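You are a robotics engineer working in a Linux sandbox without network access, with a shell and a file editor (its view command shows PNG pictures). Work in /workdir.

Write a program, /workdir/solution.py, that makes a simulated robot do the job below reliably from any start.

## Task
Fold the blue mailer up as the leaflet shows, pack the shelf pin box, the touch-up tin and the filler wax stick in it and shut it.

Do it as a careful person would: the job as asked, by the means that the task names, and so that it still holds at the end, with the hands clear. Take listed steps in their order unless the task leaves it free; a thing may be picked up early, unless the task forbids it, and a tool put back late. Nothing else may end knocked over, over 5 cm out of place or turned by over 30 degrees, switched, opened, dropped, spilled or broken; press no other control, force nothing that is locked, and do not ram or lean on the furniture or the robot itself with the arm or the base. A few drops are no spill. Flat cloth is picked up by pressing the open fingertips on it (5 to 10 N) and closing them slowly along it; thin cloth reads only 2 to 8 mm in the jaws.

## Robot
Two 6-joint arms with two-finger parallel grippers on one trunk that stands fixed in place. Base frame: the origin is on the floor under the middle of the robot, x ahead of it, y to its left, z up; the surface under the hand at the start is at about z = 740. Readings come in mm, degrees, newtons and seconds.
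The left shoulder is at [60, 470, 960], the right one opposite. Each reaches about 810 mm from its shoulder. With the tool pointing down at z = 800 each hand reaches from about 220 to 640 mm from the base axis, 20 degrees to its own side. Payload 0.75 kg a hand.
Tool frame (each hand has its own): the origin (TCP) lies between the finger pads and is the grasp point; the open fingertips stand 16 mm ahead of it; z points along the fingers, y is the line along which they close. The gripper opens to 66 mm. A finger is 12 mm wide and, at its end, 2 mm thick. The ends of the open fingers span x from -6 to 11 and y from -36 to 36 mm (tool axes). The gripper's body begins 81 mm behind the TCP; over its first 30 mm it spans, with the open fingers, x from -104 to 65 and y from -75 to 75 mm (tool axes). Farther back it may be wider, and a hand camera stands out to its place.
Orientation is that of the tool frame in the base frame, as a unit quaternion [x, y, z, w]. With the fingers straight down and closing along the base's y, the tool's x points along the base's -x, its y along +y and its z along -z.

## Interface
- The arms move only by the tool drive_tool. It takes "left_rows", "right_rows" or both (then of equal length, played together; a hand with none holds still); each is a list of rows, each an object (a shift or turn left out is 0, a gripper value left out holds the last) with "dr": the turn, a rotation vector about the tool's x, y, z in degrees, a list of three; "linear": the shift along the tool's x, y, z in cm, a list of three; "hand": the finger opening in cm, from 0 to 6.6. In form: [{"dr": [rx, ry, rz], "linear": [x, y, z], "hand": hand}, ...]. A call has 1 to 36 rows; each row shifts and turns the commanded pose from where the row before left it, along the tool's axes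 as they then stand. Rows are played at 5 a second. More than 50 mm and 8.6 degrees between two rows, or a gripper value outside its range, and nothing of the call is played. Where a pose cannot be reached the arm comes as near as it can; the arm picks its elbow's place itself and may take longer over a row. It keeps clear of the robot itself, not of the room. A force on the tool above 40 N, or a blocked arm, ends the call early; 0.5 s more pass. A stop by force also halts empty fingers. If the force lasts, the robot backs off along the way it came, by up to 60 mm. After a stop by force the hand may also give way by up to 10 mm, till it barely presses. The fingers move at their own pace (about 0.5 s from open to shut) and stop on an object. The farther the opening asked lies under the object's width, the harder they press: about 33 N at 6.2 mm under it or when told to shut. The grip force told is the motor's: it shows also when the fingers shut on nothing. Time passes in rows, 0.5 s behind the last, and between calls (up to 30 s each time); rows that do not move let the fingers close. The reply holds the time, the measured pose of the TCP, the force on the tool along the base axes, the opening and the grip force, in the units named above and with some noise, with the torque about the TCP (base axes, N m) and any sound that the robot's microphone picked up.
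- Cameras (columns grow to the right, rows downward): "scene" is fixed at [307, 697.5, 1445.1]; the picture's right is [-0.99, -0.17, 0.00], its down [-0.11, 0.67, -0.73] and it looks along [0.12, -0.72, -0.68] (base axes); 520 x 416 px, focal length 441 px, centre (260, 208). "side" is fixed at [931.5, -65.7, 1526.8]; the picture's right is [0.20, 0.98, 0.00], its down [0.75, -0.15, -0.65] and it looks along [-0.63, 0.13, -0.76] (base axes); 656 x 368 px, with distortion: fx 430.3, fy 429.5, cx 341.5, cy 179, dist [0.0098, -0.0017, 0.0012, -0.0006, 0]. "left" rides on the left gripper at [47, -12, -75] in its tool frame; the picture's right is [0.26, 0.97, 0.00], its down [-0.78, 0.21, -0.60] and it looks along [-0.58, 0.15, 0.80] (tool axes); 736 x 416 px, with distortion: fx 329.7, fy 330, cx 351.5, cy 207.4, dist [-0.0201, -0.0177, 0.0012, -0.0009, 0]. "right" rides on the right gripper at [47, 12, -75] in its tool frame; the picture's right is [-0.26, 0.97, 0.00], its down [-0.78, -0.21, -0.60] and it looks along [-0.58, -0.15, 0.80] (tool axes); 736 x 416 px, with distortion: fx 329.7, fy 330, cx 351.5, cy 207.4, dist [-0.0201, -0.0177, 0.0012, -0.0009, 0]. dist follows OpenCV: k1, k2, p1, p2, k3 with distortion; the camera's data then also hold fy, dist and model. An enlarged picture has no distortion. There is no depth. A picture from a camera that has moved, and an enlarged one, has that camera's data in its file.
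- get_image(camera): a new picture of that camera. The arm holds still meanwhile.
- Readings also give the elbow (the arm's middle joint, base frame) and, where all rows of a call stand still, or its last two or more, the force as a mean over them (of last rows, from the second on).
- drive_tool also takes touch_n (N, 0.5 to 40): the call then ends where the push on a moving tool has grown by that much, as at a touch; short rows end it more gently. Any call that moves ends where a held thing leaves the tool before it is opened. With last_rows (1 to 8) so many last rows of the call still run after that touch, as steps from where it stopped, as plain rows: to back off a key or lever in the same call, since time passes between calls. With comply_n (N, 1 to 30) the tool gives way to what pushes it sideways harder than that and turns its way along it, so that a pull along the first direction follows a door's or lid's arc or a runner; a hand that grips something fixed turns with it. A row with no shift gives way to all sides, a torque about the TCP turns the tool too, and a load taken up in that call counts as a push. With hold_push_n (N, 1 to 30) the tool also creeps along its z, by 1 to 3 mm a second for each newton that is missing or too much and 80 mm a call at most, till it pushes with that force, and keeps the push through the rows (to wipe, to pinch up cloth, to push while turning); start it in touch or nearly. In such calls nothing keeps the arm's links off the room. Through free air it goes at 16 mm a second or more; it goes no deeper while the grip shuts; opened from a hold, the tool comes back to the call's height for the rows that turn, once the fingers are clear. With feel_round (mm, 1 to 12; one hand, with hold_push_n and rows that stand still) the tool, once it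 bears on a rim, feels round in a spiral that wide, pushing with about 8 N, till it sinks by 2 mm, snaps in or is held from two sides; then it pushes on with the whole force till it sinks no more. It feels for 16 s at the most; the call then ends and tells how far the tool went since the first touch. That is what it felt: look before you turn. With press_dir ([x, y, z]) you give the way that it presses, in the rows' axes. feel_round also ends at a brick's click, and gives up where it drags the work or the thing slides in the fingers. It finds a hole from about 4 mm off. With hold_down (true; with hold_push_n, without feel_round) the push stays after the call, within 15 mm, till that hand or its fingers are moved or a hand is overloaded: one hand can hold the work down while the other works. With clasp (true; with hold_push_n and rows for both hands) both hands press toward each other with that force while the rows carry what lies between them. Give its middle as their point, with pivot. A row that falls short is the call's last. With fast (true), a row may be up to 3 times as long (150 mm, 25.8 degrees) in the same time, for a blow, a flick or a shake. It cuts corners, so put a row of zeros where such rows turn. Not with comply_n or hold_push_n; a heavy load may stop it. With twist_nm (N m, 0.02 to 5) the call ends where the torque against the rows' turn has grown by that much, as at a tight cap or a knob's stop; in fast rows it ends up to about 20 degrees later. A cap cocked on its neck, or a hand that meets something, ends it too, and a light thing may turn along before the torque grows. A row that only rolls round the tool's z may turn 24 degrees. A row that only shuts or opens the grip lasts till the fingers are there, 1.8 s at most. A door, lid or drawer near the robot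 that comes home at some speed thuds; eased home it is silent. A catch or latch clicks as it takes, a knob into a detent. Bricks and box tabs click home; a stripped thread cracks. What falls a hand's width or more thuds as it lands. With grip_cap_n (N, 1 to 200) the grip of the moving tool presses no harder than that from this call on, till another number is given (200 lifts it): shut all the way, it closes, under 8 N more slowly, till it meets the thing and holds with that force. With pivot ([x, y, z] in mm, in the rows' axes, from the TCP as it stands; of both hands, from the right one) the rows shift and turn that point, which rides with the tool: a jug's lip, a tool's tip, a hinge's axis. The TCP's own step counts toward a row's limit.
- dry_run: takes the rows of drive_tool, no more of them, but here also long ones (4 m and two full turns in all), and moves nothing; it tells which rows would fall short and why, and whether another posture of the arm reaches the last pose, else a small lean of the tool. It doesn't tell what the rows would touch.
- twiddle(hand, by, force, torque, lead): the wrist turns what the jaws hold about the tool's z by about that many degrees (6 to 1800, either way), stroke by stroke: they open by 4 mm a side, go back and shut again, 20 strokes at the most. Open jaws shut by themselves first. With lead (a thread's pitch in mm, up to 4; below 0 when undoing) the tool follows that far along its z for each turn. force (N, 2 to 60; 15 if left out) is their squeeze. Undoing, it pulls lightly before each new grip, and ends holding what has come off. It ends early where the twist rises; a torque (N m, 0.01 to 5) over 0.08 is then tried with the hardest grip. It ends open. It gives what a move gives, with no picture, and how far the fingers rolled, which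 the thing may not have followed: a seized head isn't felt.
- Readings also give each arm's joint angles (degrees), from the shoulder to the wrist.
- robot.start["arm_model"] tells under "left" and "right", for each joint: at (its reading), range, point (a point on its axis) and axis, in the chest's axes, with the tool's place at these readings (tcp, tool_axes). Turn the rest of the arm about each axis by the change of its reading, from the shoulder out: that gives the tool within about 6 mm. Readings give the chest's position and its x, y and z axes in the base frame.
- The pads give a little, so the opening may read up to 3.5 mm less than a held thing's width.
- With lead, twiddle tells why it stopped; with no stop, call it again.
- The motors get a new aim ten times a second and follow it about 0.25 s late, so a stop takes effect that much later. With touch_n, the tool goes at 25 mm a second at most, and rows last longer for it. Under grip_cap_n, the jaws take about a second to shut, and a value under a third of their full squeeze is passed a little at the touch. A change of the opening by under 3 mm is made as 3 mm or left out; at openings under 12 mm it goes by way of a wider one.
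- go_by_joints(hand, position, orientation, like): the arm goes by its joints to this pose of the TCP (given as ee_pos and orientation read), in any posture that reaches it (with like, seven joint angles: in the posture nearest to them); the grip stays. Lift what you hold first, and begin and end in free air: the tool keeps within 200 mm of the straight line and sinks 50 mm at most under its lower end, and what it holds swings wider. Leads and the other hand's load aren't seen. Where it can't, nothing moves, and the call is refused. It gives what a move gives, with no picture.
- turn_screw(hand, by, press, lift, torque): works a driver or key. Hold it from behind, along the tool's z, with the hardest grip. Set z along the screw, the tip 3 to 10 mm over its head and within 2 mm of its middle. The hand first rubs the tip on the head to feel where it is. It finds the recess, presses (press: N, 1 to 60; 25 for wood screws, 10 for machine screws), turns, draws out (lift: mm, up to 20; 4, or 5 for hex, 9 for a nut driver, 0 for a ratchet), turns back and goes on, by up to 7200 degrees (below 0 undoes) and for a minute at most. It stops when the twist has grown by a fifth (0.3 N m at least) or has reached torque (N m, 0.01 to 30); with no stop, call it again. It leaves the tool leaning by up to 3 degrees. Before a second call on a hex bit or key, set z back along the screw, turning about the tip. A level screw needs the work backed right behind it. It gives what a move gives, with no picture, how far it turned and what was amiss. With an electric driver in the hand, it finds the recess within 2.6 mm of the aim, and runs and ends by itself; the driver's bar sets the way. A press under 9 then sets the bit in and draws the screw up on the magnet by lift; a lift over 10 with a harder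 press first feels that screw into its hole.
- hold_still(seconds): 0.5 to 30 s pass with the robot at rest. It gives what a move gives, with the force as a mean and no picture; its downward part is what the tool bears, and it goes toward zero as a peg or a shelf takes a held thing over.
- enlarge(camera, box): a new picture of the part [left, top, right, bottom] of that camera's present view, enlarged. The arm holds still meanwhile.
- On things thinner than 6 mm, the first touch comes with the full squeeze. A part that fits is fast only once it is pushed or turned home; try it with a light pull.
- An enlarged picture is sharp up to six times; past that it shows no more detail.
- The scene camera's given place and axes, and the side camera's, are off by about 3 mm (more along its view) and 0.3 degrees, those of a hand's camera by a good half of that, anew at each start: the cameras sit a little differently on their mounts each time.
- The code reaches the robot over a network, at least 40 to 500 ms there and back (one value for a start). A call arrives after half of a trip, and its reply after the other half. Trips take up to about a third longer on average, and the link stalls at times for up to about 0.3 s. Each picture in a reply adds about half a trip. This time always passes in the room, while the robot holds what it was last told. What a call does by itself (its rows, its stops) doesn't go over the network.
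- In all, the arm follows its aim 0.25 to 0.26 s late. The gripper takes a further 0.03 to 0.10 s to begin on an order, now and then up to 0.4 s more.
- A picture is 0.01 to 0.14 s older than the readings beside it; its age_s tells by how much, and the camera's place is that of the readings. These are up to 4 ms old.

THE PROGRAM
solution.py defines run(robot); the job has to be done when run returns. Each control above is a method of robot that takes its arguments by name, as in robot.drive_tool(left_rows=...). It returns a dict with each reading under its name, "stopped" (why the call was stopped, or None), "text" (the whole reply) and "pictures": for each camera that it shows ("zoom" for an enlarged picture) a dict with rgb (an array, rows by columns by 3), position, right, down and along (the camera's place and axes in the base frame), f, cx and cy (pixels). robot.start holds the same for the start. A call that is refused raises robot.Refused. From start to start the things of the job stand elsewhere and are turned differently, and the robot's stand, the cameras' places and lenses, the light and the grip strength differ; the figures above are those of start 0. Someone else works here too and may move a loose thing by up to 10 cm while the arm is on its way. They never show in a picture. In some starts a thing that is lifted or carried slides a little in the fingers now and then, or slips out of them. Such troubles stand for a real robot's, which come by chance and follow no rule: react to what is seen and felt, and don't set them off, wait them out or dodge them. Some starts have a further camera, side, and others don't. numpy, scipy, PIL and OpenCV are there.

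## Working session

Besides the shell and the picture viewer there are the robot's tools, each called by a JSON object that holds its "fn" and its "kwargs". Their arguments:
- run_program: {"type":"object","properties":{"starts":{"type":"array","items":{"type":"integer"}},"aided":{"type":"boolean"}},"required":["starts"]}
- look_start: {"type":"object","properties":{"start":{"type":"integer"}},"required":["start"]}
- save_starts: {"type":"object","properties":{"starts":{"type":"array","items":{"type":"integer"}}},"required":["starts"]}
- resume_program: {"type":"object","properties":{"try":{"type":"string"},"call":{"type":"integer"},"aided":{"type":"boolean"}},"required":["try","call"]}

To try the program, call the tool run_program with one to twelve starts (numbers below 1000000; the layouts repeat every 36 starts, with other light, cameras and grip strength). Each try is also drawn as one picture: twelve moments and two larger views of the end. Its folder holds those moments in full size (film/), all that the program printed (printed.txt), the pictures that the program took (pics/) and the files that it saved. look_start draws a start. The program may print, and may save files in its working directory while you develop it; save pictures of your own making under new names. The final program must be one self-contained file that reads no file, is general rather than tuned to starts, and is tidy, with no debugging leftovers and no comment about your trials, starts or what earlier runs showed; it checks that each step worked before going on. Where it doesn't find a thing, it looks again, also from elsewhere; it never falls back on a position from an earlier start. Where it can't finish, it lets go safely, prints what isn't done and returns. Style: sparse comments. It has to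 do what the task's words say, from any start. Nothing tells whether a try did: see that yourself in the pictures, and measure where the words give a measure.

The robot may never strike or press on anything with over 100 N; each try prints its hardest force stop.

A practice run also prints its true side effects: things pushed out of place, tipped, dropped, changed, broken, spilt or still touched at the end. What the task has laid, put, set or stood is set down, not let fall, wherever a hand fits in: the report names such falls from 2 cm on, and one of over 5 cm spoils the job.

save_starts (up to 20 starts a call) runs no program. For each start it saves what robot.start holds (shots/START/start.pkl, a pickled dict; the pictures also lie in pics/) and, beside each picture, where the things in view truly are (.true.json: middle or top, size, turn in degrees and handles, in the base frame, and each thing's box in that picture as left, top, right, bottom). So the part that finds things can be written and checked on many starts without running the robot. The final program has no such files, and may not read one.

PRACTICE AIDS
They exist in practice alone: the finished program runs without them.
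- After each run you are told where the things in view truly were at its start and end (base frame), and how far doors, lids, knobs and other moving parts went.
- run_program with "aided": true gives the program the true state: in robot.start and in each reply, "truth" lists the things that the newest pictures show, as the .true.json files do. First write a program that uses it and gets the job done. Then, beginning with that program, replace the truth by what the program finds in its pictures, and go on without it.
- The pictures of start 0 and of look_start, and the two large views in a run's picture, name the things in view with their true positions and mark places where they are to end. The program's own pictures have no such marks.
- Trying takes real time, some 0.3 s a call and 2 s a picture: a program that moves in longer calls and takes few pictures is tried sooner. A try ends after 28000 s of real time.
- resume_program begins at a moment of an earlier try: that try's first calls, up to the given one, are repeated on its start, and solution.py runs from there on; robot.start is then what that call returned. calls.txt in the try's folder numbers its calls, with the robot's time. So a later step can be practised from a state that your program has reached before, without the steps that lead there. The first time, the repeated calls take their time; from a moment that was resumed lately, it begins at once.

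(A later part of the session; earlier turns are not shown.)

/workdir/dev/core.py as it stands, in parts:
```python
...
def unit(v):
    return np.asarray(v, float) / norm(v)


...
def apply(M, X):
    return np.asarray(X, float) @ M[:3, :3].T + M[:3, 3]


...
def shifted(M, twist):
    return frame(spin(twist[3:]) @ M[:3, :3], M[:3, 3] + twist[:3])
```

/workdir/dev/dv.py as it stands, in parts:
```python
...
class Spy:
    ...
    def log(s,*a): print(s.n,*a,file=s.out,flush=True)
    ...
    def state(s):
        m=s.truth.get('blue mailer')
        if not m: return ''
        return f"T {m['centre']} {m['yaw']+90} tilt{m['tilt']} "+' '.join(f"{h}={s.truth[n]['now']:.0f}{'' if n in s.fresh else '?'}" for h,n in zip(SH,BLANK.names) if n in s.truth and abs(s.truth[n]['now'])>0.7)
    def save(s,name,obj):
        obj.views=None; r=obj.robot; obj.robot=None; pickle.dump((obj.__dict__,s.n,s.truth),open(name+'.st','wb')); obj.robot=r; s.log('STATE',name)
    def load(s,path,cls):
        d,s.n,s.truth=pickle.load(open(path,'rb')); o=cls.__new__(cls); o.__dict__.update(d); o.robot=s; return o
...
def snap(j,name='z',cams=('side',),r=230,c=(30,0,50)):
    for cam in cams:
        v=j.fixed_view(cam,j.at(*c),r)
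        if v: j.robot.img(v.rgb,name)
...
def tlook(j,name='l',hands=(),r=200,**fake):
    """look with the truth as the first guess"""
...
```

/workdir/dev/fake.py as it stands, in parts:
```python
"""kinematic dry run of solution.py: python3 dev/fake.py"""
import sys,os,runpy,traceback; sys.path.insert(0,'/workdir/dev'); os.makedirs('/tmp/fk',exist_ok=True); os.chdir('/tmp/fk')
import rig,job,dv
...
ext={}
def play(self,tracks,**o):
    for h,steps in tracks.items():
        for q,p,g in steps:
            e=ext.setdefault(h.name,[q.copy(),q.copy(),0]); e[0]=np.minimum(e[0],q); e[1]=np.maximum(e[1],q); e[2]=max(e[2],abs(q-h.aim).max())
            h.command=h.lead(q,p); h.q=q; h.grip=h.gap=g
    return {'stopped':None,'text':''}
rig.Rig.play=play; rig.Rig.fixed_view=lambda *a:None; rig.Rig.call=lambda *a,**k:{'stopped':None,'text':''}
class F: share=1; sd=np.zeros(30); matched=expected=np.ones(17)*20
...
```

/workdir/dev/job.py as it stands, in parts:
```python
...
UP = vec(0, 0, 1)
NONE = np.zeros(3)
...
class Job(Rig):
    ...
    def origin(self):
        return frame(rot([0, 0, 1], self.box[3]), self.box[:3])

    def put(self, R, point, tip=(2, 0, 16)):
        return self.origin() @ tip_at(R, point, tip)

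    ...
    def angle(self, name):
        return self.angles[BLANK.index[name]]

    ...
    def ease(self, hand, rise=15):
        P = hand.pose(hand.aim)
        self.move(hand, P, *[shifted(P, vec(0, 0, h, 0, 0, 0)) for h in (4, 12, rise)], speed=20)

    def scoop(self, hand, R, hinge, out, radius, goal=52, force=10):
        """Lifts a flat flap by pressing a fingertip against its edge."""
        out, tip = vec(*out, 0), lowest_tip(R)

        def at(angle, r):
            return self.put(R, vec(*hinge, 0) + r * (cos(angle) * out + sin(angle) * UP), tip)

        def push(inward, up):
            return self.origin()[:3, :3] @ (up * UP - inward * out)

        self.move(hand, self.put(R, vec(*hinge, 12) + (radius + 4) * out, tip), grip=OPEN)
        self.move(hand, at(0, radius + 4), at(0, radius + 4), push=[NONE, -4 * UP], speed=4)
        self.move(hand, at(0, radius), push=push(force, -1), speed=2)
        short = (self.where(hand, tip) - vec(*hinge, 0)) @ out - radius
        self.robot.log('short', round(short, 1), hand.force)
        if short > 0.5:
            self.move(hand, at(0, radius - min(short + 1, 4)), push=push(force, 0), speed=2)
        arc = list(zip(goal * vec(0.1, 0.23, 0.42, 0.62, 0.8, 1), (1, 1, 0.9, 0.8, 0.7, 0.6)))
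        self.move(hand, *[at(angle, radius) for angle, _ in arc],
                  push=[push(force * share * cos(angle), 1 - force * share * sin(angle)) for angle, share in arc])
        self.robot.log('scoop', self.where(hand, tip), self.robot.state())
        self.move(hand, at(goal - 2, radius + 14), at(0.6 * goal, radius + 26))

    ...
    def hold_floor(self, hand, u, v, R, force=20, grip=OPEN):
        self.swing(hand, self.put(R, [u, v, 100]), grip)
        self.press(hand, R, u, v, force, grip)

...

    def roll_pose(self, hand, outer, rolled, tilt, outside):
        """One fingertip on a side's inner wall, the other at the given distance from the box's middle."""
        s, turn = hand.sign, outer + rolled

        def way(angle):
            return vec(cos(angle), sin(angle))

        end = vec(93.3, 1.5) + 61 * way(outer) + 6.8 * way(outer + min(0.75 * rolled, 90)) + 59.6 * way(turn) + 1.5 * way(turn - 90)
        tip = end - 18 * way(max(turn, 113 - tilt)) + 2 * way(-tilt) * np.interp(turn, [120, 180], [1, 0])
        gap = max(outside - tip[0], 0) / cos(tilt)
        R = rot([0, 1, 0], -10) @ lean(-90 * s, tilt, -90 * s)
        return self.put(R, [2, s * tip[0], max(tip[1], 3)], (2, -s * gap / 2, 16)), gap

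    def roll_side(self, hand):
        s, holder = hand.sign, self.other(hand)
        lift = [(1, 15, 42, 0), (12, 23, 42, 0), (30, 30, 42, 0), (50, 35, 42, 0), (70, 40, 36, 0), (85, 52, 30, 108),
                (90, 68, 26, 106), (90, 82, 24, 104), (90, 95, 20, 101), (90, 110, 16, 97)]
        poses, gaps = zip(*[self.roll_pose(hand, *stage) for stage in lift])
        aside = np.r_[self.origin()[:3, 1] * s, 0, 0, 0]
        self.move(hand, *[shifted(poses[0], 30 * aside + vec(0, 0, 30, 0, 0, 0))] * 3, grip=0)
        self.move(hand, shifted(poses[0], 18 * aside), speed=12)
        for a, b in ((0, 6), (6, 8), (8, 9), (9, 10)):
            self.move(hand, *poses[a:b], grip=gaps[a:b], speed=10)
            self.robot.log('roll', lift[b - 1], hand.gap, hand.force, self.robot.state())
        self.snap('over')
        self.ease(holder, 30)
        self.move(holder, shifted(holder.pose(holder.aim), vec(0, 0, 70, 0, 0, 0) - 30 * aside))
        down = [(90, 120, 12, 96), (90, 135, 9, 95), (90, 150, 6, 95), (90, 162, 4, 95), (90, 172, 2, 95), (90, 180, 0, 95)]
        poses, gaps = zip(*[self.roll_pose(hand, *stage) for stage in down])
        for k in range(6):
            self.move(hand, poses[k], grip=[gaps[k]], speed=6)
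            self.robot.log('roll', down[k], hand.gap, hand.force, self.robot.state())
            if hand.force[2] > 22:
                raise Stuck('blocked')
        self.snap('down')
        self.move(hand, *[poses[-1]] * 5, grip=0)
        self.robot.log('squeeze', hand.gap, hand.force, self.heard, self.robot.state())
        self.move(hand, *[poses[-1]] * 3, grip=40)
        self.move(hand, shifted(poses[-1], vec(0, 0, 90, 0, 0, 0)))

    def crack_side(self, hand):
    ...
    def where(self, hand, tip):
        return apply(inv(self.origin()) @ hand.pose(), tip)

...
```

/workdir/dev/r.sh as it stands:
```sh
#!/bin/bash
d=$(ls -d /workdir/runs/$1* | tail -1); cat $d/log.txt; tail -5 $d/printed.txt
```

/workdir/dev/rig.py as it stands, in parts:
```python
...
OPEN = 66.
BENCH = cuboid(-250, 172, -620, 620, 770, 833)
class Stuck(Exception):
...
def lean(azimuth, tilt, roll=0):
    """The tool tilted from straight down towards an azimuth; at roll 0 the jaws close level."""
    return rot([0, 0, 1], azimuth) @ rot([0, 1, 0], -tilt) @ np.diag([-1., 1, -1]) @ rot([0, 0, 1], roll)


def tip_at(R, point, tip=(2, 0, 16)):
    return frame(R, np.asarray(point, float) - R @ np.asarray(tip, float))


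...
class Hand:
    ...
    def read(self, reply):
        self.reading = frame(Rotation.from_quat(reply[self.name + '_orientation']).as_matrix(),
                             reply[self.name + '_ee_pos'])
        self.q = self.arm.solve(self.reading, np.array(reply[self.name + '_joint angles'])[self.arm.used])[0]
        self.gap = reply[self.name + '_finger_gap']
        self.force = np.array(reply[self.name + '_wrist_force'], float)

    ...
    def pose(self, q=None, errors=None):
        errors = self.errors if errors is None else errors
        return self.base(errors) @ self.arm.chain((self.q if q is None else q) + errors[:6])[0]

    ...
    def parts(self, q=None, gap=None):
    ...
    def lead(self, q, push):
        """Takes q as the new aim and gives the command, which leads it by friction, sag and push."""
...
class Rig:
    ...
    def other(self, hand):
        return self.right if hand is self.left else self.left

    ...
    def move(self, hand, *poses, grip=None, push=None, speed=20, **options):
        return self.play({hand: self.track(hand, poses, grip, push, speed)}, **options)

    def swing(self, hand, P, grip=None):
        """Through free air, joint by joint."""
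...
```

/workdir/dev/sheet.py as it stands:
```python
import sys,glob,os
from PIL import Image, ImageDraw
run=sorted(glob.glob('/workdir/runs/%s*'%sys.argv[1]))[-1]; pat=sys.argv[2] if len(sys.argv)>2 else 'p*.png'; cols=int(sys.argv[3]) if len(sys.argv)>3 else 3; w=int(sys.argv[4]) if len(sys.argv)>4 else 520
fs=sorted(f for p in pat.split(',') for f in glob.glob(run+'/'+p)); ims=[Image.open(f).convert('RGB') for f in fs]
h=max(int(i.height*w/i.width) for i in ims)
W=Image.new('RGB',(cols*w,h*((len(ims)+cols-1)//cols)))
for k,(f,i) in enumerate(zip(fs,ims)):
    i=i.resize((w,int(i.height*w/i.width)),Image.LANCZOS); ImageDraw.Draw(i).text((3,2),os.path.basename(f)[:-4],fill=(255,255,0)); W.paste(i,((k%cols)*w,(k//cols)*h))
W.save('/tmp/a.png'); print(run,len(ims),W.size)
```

```bash
cd /workdir
python3 - <<'E'
s=open('dev/job.py').read()
a=s.index("    def roll_pose")
s=s[:a]+'''    def right_walls(self, hand):
        """Presses on the top edges of two ears and draws them together, which pulls both walls upright."""
        s = hand.sign

        def at(w):
            return self.put(lean(-90 * s, 0), [0, 87 * s, w])

        self.swing(hand, at(95), OPEN)
        self.move(hand, at(66), speed=12)
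        self.move(hand, at(60), push=-5 * UP, speed=3)
        self.robot.log('on ears', self.where(hand, (2, 0, 16)), hand.force, self.robot.state())
        self.move(hand, *map(at, (59, 57, 54, 51, 48)), grip=[58, 50, 42, 34, 24], push=-4 * UP, speed=2)
        self.robot.log('drawn', self.where(hand, (2, 0, 16)), hand.gap, hand.force, self.robot.state())
        self.move(hand, at(48), at(58), at(95))

'''+s[a:]
s=s.replace("""        self.move(hand, *[poses[-1]] * 3, grip=40)
        self.move(hand, shifted(poses[-1], vec(0, 0, 90, 0, 0, 0)))
""","""        if hand.gap > 13:
            raise Stuck('not home')
        self.move(hand, *[poses[-1]] * 3, grip=40)
        self.snap('open')
        self.robot.log('open', hand.gap, hand.force, self.heard, self.robot.state())
        self.move(hand, shifted(poses[-1], vec(0, 0, 90, 0, 0, 0)))
""")
open('dev/job.py','w').write(s)
E
cat > solution.py <<'E'
import sys; sys.path.insert(0,'/workdir/dev')
from dv import *
from job import *
def run(robot):
    spy=Spy(robot); j=spy.load('/workdir/runs/036_start2/crack.st',Job)
    L,Rr=j.left,j.right
    j.move(L,shifted(L.pose(L.aim),vec(0,0,60,0,0,0)))
    j.right_walls(L); tlook(j,'right',back=88)
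    if j.angle('back')<78: return
    j.swing(L,j.put(lean(-90,42,-90),[0,250,80]))
    spy.save('right',j)
    try: j.roll_side(L)
    except Stuck as e: spy.log(e)
    tlook(j,'roll',[L])
    spy.save('roll',j)
E
python3 dev/fake.py
```

```text
left [ 12.  14.  84. -10.  25. -76.] [ 55.  36. 132.  95.  64.  59.] step 10.8
right [  55.   31.   79.    3.   54. -121.] [  57.   45.   84.    3.   63. -119.] step 2.9
```

{"fn": "resume_program", "kwargs": {"try": "036_start2", "call": 191, "aided": true}}

```text
start 2: the program crashed; ended at 442 s after 3 calls; force stops 1, the hardest at 53 N; side effects: sp box is still touched; picture: runs/038_start2/film.png
truly, at the start (base frame, mm): blue mailer middle [355.0, 51.0, 741.0], turned -98.0 degrees; shelf pin box middle [428.0, 408.0, 749.0], turned -58.0 degrees; blue mailer inside top [359.0, 51.0, 743.0], turned -98.0 degrees; touch-up tin middle [602.0, 251.0, 749.0], turned -122.0 degrees; filler wax stick middle [445.0, -258.0, 748.0], turned -22.0 degrees; blue mailer right outer wall middle [338.0, -71.0, 741.0], turned to -0.0 degrees (shut 90.0, open 0.0); blue mailer right wall top middle [333.0, -105.0, 741.0], turned to 0.0 degrees (shut 90.0, open 0.0); blue mailer right back ear middle [421.0, -73.0, 741.0], turned to 0.0 degrees (shut 90.0, open 0.0); blue mailer right front ear middle [257.0, -50.0, 741.0], turned to -0.0 degrees (shut 90.0, open 0.0); blue mailer right inner wall middle [328.0, -138.0, 741.0], turned to 0.0 degrees (shut 90.0, open 0.0); blue mailer left inner wall middle [381.0, 241.0, 741.0], turned to 0.0 degrees (shut 90.0, open 0.0); blue mailer back wall middle [439.0, 40.0, 741.0], turned to -0.0 degrees (shut 90.0, open 0.0); blue mailer left wall top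 middle [376.0, 208.0, 741.0], turned to 0.0 degrees (shut 90.0, open 0.0); blue mailer front wall middle [271.0, 63.0, 741.0], turned to 0.0 degrees (shut 90.0, open 0.0); blue mailer right lid wing middle [506.0, -75.0, 741.0], turned to 0.0 degrees (shut 90.0, open 0.0); blue mailer left outer wall middle [372.0, 174.0, 741.0], turned to -0.0 degrees (shut 90.0, open 0.0)
truly, at the end (base frame, mm): blue mailer middle [341.0, 4.0, 741.0], turned -95.0 degrees; shelf pin box middle [428.0, 408.0, 749.0], turned -58.0 degrees; blue mailer inside top [345.0, 4.0, 743.0], turned -95.0 degrees; touch-up tin middle [602.0, 251.0, 749.0], turned -122.0 degrees; filler wax stick middle [445.0, -258.0, 748.0], turned -22.0 degrees; blue mailer left back ear middle [389.0, 89.0, 777.0], turned to 93.2 degrees (shut 90.0, open 0.0); blue mailer left front ear middle [317.0, 95.0, 771.0], turned to 94.0 degrees (shut 90.0, open 0.0); blue mailer right outer wall middle [331.0, -119.0, 742.0], turned to 0.0 degrees (shut 90.0, open 0.0); blue mailer front wall middle [286.0, 9.0, 772.0], turned to 88.5 degrees (shut 90.0, open 0.0); blue mailer back wall middle [405.0, -1.0, 770.0], turned to 70.4 degrees (shut 90.0, open 0.0); blue mailer right front ear middle [271.0, -103.0, 770.0], turned to -15.6 degrees (shut 90.0, open 0.0); blue mailer right back ear middle [402.0, -114.0, 767.0], turned to -16.3 degrees (shut 90.0, open 0.0); blue mailer left outer wall middle [351.0, 128.0, 742.0], turned to 0.2 degrees (shut 90.0, open 0.0); blue mailer right wall top middle [328.0, -153.0, 742.0], turned to 0.1 degrees (shut 90.0, open 0.0); blue mailer left wall top middle [353.0, 162.0, 742.0], turned to 9.9 degrees (shut 90.0, open 0.0); blue mailer left lid wing middle [471.0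, 98.0, 821.0], turned to 14.8 degrees (shut 90.0, open 0.0)
truly, parts that move: blue mailer right outer wall turns from 90 (shut) to 0 (open) degrees: -0 at the start, -0 to -0 on the way, 0 at the end; blue mailer right wall top turns from 90 (shut) to 0 (open) degrees: 0 at the start, 0 to 0.1 on the way, 0.1 at the end; blue mailer right back ear turns from 90 (shut) to 0 (open) degrees: 0 at the start, -16.3 to 0 on the way, -16.3 at the end; blue mailer right front ear turns from 90 (shut) to 0 (open) degrees: -0 at the start, -15.6 to -0 on the way, -15.6 at the end; blue mailer right inner wall turns from 90 (shut) to 0 (open) degrees: 0 at the start, 0 to 0.1 on the way, 0.1 at the end; blue mailer left inner wall turns from 90 (shut) to 0 (open) degrees: 0 at the start, -0.5 to 0 on the way, -0.5 at the end; blue mailer back wall turns from 90 (shut) to 0 (open) degrees: -0 at the start, -0 to 70.4 on the way, 70.4 at the end; blue mailer left wall top turns from 90 (shut) to 0 (open) degrees: 0 at the start, 0 to 9.9 on the way, 9.9 at the end
Traceback (most recent call last):
  File "solution.py", line 8, in run
    j.right_walls(L); tlook(j,'right',back=88)
    ~~~~~~~~~~~~~^^^
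  File "/workdir/dev/job.py", line 251, in right_walls
    self.move(hand, at(66), speed=12)
    ~~~~~~~~~^^^^^^^^^^^^^^^^^^^^^^^^
  File "/workdir/dev/rig.py", line 185, in move
    return self.play({hand: self.track(hand, poses, grip, push, speed)}, **options)
           ~~~~~~~~~^^^^^^^^^^^^^^^^^^^^^^^^^^^^^^^^^^^^^^^^^^^^^^^^^^^^^^^^^^^^^^^
  File "/workdir/dev/rig.py", line 163, in play
    raise Stuck(why)
rig.Stuck: stopped in row 3 (right hand): the force on the tool passed its limit at 53 N (the readings are from after the stop) (hand on the other arm); the commanded pose is now the measured one
```

```bash
cd /workdir; dev/r.sh 038 | sed 's/rfe=-16//; s/rbe=-16//; s/lw=15?*//; s/tilt0//'; python3 dev/sheet.py 038 'p*_roll*.png' 3 600
```

```text
193 NOTE drive_tool None {'the right forearm leant on something, up to 6 N': ''}
194 NOTE drive_tool stopped in row 3 (right hand): the force on the tool passed its limit at 53 N (the readings are from after the stop) (hand on the other arm); the commanded pose is now the measured one {'the right forearm leant on something, up to 16 N': '', 'stops so far': '1, the hardest at 53 N'}
    return self.play({hand: self.track(hand, poses, grip, push, speed)}, **options)
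           ~~~~~~~~~^^^^^^^^^^^^^^^^^^^^^^^^^^^^^^^^^^^^^^^^^^^^^^^^^^^^^^^^^^^^^^^
  File "/workdir/dev/rig.py", line 163, in play
    raise Stuck(why)
rig.Stuck: stopped in row 3 (right hand): the force on the tool passed its limit at 53 N (the readings are from after the stop) (hand on the other arm); the commanded pose is now the measured oneTraceback (most recent call last):
  File "/workdir/dev/sheet.py", line 5, in <module>
    h=max(int(i.height*w/i.width) for i in ims)
ValueError: max() iterable argument is empty
```

```bash
cd /workdir; python3 - <<'E'
s=open('dev/fake.py').read()
s=s.replace("""            h.command=h.lead(q,p); h.q=q; h.grip=h.gap=g
""","""            h.command=h.lead(q,p); h.q=q; h.grip=h.gap=g
            check(self,h)
""")
s=s.replace("def play(","""PN=['f+','f-','rail','body','block','cam','wrist','fore','upper','foot']
worst={}
def sep(A,B):
    n=np.vstack([A[1],-B[1],unit(B[0].mean(0)-A[0].mean(0))])
    return ((B[0]@n.T).min(0)-(A[0]@n.T).max(0)).max()
def hull(X): return X,ConvexHull(X).equations[:,:3]
BH=hull(BENCH)
def check(j,h):
    A=[hull(X) for X in h.parts()[:8]]; B=[hull(X) for X in j.other(h).parts()[:8]]
    st=[f for f in traceback.extract_stack() if f.filename.endswith(('job.py','solution.py'))]
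    key=' '.join(f'{f.name}:{f.lineno}' for f in st[-2:])
    def note(d,what,lim):
        if d<lim and d<worst.get((key,what[-5:]=='bench'),(1e9,))[0]: worst[key,what[-5:]=='bench']=(round(d),h.name,what)
    for a,X in zip(PN,A):
        note(sep(X,BH),a+'/bench',15)
        if a[0]!='f' or a=='fore': note(X[0][:,2].min()-740,a+'/table',12)
        for b,Y in zip(PN,B):
            if norm(X[0].mean(0)-Y[0].mean(0))<350: note(sep(X,Y),a+'/'+b,20)
def play(""")
s+="""for k,v in worst.items(): print('CLOSE',k[0],v)
"""
open('dev/fake.py','w').write(s)
s=open('dev/job.py').read()
s=s.replace("return self.put(lean(-90 * s, 0), [0, 87 * s, w])","return self.put(lean(90 * s, 0), [0, 87 * s, w])")
open('dev/job.py','w').write(s)
E
python3 dev/fake.py
```

```text
left [ 12.  14.  85. -10.  25. -76.] [ 55.  36. 132.  95.  64. 138.] step 10.8
right [  55.   31.   79.    3.   54. -121.] [  57.   45.   84.    3.   63. -119.] step 2.9
CLOSE run:8 right_walls:254 (16, 'left', 'cam/rail')
CLOSE run:8 right_walls:256 (16, 'left', 'cam/rail')
CLOSE run:12 roll_side:280 (14, 'left', 'f-/rail')
CLOSE roll_side:283 ease:72 (-5, 'right', 'rail/rail')
CLOSE run:12 roll_side:284 (2, 'right', 'rail/rail')
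CLOSE run:12 roll_side:300 (16, 'left', 'rail/rail')
```

```bash
cd /workdir; python3 - <<'E'
s=open('dev/job.py').read()
s=s.replace("""        self.ease(holder, 30)
        self.move(holder, shifted(holder.pose(holder.aim), vec(0, 0, 70, 0, 0, 0) - 30 * aside))
""","""        self.withdraw(holder)
""")
a=s.index("    def scoop")
s=s[:a]+'''    def withdraw(self, hand):
        """Takes the hand that holds the floor down out of the box, leaning away from the other one."""
        P, s = hand.pose(hand.aim), hand.sign
        R, tip, (u, v, w) = P[:3, :3], apply(P, (2, 0, 16)), self.origin()[:3, :3].T
        self.move(hand, P, *[tip_at(rot(u, -s * tilt) @ R, tip + s * out * v + up * w)
                             for tilt, out, up in ((0, 0, 4), (10, 0, 25), (22, 5, 62), (22, 70, 110))])

'''+s[a:]
open('dev/job.py','w').write(s)
E
python3 dev/fake.py
```

```text
left [ 12.  14.  85. -10.  25. -76.] [ 55.  36. 132.  95.  64. 138.] step 10.8
right [  46.   15.   79.    3.   33. -146.] [  57.   45.  112.   25.   55. -119.] step 8.3
CLOSE run:8 right_walls:261 (16, 'left', 'cam/rail')
CLOSE run:8 right_walls:263 (16, 'left', 'cam/rail')
CLOSE run:12 roll_side:287 (14, 'left', 'f-/rail')
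CLOSE roll_side:290 withdraw:78 (7, 'right', 'rail/rail')
```

{"fn": "resume_program", "kwargs": {"try": "036_start2", "call": 191, "aided": true}}

```text
start 2: the program ran to its end; ended at 447 s after 8 calls; force stops 0; side effects: sp box is still touched; picture: runs/039_start2/film.png
truly, at the start (base frame, mm): blue mailer middle [355.0, 51.0, 741.0], turned -98.0 degrees; shelf pin box middle [428.0, 408.0, 749.0], turned -58.0 degrees; blue mailer inside top [359.0, 51.0, 743.0], turned -98.0 degrees; touch-up tin middle [602.0, 251.0, 749.0], turned -122.0 degrees; filler wax stick middle [445.0, -258.0, 748.0], turned -22.0 degrees; blue mailer right outer wall middle [338.0, -71.0, 741.0], turned to -0.0 degrees (shut 90.0, open 0.0); blue mailer right wall top middle [333.0, -105.0, 741.0], turned to 0.0 degrees (shut 90.0, open 0.0); blue mailer right back ear middle [421.0, -73.0, 741.0], turned to 0.0 degrees (shut 90.0, open 0.0); blue mailer right front ear middle [257.0, -50.0, 741.0], turned to -0.0 degrees (shut 90.0, open 0.0); blue mailer right inner wall middle [328.0, -138.0, 741.0], turned to 0.0 degrees (shut 90.0, open 0.0); blue mailer left inner wall middle [381.0, 241.0, 741.0], turned to 0.0 degrees (shut 90.0, open 0.0); blue mailer back wall middle [439.0, 40.0, 741.0], turned to -0.0 degrees (shut 90.0, open 0.0); blue mailer left wall top middle [376.0, 208.0, 741.0], turned to 0.0 degrees (shut 90.0, open 0.0); blue mailer front wall middle [271.0, 63.0, 741.0], turned to 0.0 degrees (shut 90.0, open 0.0); blue mailer right lid wing middle [506.0, -75.0, 741.0], turned to 0.0 degrees (shut 90.0, open 0.0); blue mailer left outer wall middle [372.0, 174.0, 741.0], turned to -0.0 degrees (shut 90.0, open 0.0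)
truly, at the end (base frame, mm): blue mailer middle [341.0, 4.0, 741.0], turned -95.0 degrees; shelf pin box middle [428.0, 408.0, 749.0], turned -58.0 degrees; blue mailer inside top [345.0, 4.0, 743.0], turned -95.0 degrees; touch-up tin middle [602.0, 251.0, 749.0], turned -122.0 degrees; filler wax stick middle [445.0, -258.0, 748.0], turned -22.0 degrees; blue mailer right outer wall middle [331.0, -119.0, 742.0], turned to 0.0 degrees (shut 90.0, open 0.0); blue mailer front wall middle [286.0, 9.0, 772.0], turned to 88.5 degrees (shut 90.0, open 0.0); blue mailer back wall middle [403.0, -1.0, 771.0], turned to 74.1 degrees (shut 90.0, open 0.0); blue mailer left back ear middle [387.0, 90.0, 776.0], turned to 93.3 degrees (shut 90.0, open 0.0); blue mailer left front ear middle [317.0, 95.0, 771.0], turned to 92.5 degrees (shut 90.0, open 0.0); blue mailer right front ear middle [271.0, -103.0, 770.0], turned to -15.6 degrees (shut 90.0, open 0.0); blue mailer right back ear middle [400.0, -113.0, 768.0], turned to -16.3 degrees (shut 90.0, open 0.0); blue mailer right wall top middle [328.0, -153.0, 742.0], turned to 0.1 degrees (shut 90.0, open 0.0); blue mailer left outer wall middle [351.0, 128.0, 742.0], turned to 0.2 degrees (shut 90.0, open 0.0); blue mailer left lid wing middle [466.0, 98.0, 825.0], turned to 14.8 degrees (shut 90.0, open 0.0); blue mailer left wall top middle [353.0, 162.0, 742.0], turned to 9.9 degrees (shut 90.0, open 0.0)
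truly, parts that move: blue mailer right outer wall turns from 90 (shut) to 0 (open) degrees: -0 at the start, -0 to -0 on the way, 0 at the end; blue mailer right wall top turns from 90 (shut) to 0 (open) degrees: 0 at the start, 0 to 0.1 on the way, 0.1 at the end; blue mailer right back ear turns from 90 (shut) to 0 (open) degrees: 0 at the start, -16.3 to 0 on the way, -16.3 at the end; blue mailer right front ear turns from 90 (shut) to 0 (open) degrees: -0 at the start, -15.6 to -0 on the way, -15.6 at the end; blue mailer right inner wall turns from 90 (shut) to 0 (open) degrees: 0 at the start, 0 to 0.1 on the way, 0.1 at the end; blue mailer left inner wall turns from 90 (shut) to 0 (open) degrees: 0 at the start, -0.5 to 0 on the way, -0.5 at the end; blue mailer back wall turns from 90 (shut) to 0 (open) degrees: -0 at the start, -0 to 74.1 on the way, 74.1 at the end; blue mailer left wall top turns from 90 (shut) to 0 (open) degrees: 0 at the start, 0 to 9.9 on the way, 9.9 at the end
```

```bash
cd /workdir; dev/r.sh 039 | sed 's/rfe=-16//; s/rbe=-16//; s/lw=15?*//; s/tilt0//'; python3 dev/sheet.py 039 'p*_roll*.png' 3 600
```

```text
195 on ears [-2.6 88.8 58.5] [-3.2  0.5  7.5] T [341.0, 4.0, 741.0] -5.0  front=88 back=71 lid=-52? lfe=94 lbe=94  lt=10  
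196 drawn [-1.7 88.4 48.6] 23.8 [ 1.5 -0.9  8.6] T [341.0, 4.0, 741.0] -5.0  front=93 back=74 lid=-52? lfe=94 lbe=93  lt=10  
199 LOOK right [341.8   6.8 740.   -4.6] 0.91 T [341.0, 4.0, 741.0] -5.0  front=88 back=74 lid=-52? lfe=92 lbe=93  lt=10  Traceback (most recent call last):
  File "/workdir/dev/sheet.py", line 5, in <module>
    h=max(int(i.height*w/i.width) for i in ims)
ValueError: max() iterable argument is empty
```

```bash
cd /workdir; python3 - <<'E'
s=open('dev/job.py').read()
a=s.index("    def right_walls"); b=s.index("    def roll_pose")
s=s[:a]+'''    def right_wall(self, hand, end):
        """Draws a wall upright by its ear, which slips in the light grip once it stands on the floor."""
        s = hand.sign

        def at(u, w):
            return self.put(rot([0, 1, 0], -10) @ lean(-90 * s, 5, -90 * s), [end * u, 89 * s, w])

        self.swing(hand, at(31, 100), 32)
        self.move(hand, at(31, 45), speed=12)
        self.move(hand, *[at(31, 45)] * 5, grip=0, grip_cap_n=4)
        self.robot.log('on ear', self.where(hand, (2, 0, 16)), hand.gap, hand.force, self.robot.state())
        self.move(hand, at(23, 41), at(17, 34), push=self.origin()[:3, :3] @ vec(-2 * end, 0, -2), speed=4)
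        self.robot.log('drawn', self.where(hand, (2, 0, 16)), hand.gap, hand.force, self.robot.state())
        self.move(hand, *[at(17, 34)] * 2, grip=26, grip_cap_n=200)
        self.move(hand, at(15, 100))

'''+s[b:]
s=s.replace("((0, 0, 4), (10, 0, 25), (22, 5, 62), (22, 70, 110))","((0, 0, 4), (12, 2, 22), (25, 12, 60), (25, 70, 110))")
open('dev/job.py','w').write(s)
E
sed -i 's/j.right_walls(L); /j.swing(L,j.put(lean(-90,20,-90),[0,170,110])); j.right_wall(L,-1); j.right_wall(L,1); /' solution.py
python3 dev/fake.py
```

```text
left [ 12.  14.  90. -10.  25. -76.] [ 57.  36. 132.  95.  57.  59.] step 10.8
right [  45.   14.   79.    3.   29. -152.] [  57.   45.  114.   31.   55. -119.] step 11.6
CLOSE run:8 right_wall:257 (13, 'left', 'rail/wrist')
CLOSE run:8 right_wall:258 (10, 'left', 'rail/rail')
CLOSE run:8 right_wall:259 (10, 'left', 'rail/rail')
CLOSE run:8 right_wall:261 (2, 'left', 'rail/rail')
CLOSE run:8 right_wall:263 (2, 'left', 'rail/rail')
CLOSE run:8 right_wall:264 (13, 'left', 'rail/wrist')
CLOSE run:12 roll_side:288 (14, 'left', 'f-/rail')
CLOSE roll_side:291 withdraw:78 (10, 'right', 'rail/rail')
```

```bash
cd /workdir; python3 - <<'E'
s=open('dev/job.py').read()
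a=s.index("    def withdraw"); b=s.index("    def scoop")
s=s[:a]+'''    def hold_box(self, hand):
        """Holds the floor down on the hand's own side, leaving the other side free."""
        self.hold_floor(hand, 0, 44 * hand.sign, lean(90 * hand.sign, -8), grip=8)

    def withdraw(self, hand):
        P, outward = hand.pose(hand.aim), self.origin()[:3, 1] * hand.sign
        self.move(hand, P, *[shifted(P, np.r_[out * outward + up * UP, NONE])
                             for out, up in ((0, 4), (0, 15), (18, 66), (70, 110))])

'''+s[b:]
open('dev/job.py','w').write(s)
E
sed -i 's/    j.move(L,shifted(L.pose(L.aim),vec(0,0,60,0,0,0)))/    j.ease(Rr,100); j.hold_box(Rr); j.move(L,shifted(L.pose(L.aim),vec(0,0,60,0,0,0))); tlook(j,"h")/' solution.py
python3 dev/fake.py
```

```text
right [  51.   21.   76.    3.   44. -119.] [ 57.  45.  99.   8.  67. 148.] step 6.8
left [ 12.  14.  90. -10.  25. -76.] [ 57.  36. 132.  95.  57.  59.] step 10.8
CLOSE run:8 right_wall:260 (14, 'left', 'rail/cam')
CLOSE run:8 right_wall:261 (14, 'left', 'rail/cam')
CLOSE run:8 right_wall:263 (13, 'left', 'rail/cam')
CLOSE run:8 right_wall:265 (13, 'left', 'rail/cam')
CLOSE run:8 right_wall:266 (15, 'left', 'rail/cam')
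CLOSE run:12 roll_side:290 (19, 'left', 'rail/wrist')
CLOSE roll_side:293 withdraw:80 (16, 'right', 'cam/rail')
```

```bash
cd /workdir; ls dev; wc -l dev/*.py solution.py
```

```text
__pycache__
cal1.py
cal2.py
cal3.py
cal4.py
core.py
dv.py
exp_w2.py
fake.py
fitcam.py
fr.py
job.py
lib.py
off.py
r.sh
rig.py
sheet.py
u.py
   29 dev/cal1.py
   32 dev/cal2.py
   19 dev/cal3.py
   16 dev/cal4.py
  294 dev/core.py
   64 dev/dv.py
   33 dev/exp_w2.py
   53 dev/fake.py
   25 dev/fitcam.py
   12 dev/fr.py
  362 dev/job.py
   92 dev/lib.py
   41 dev/off.py
  334 dev/rig.py
    9 dev/sheet.py
   20 dev/u.py
   15 solution.py
 1450 total
```

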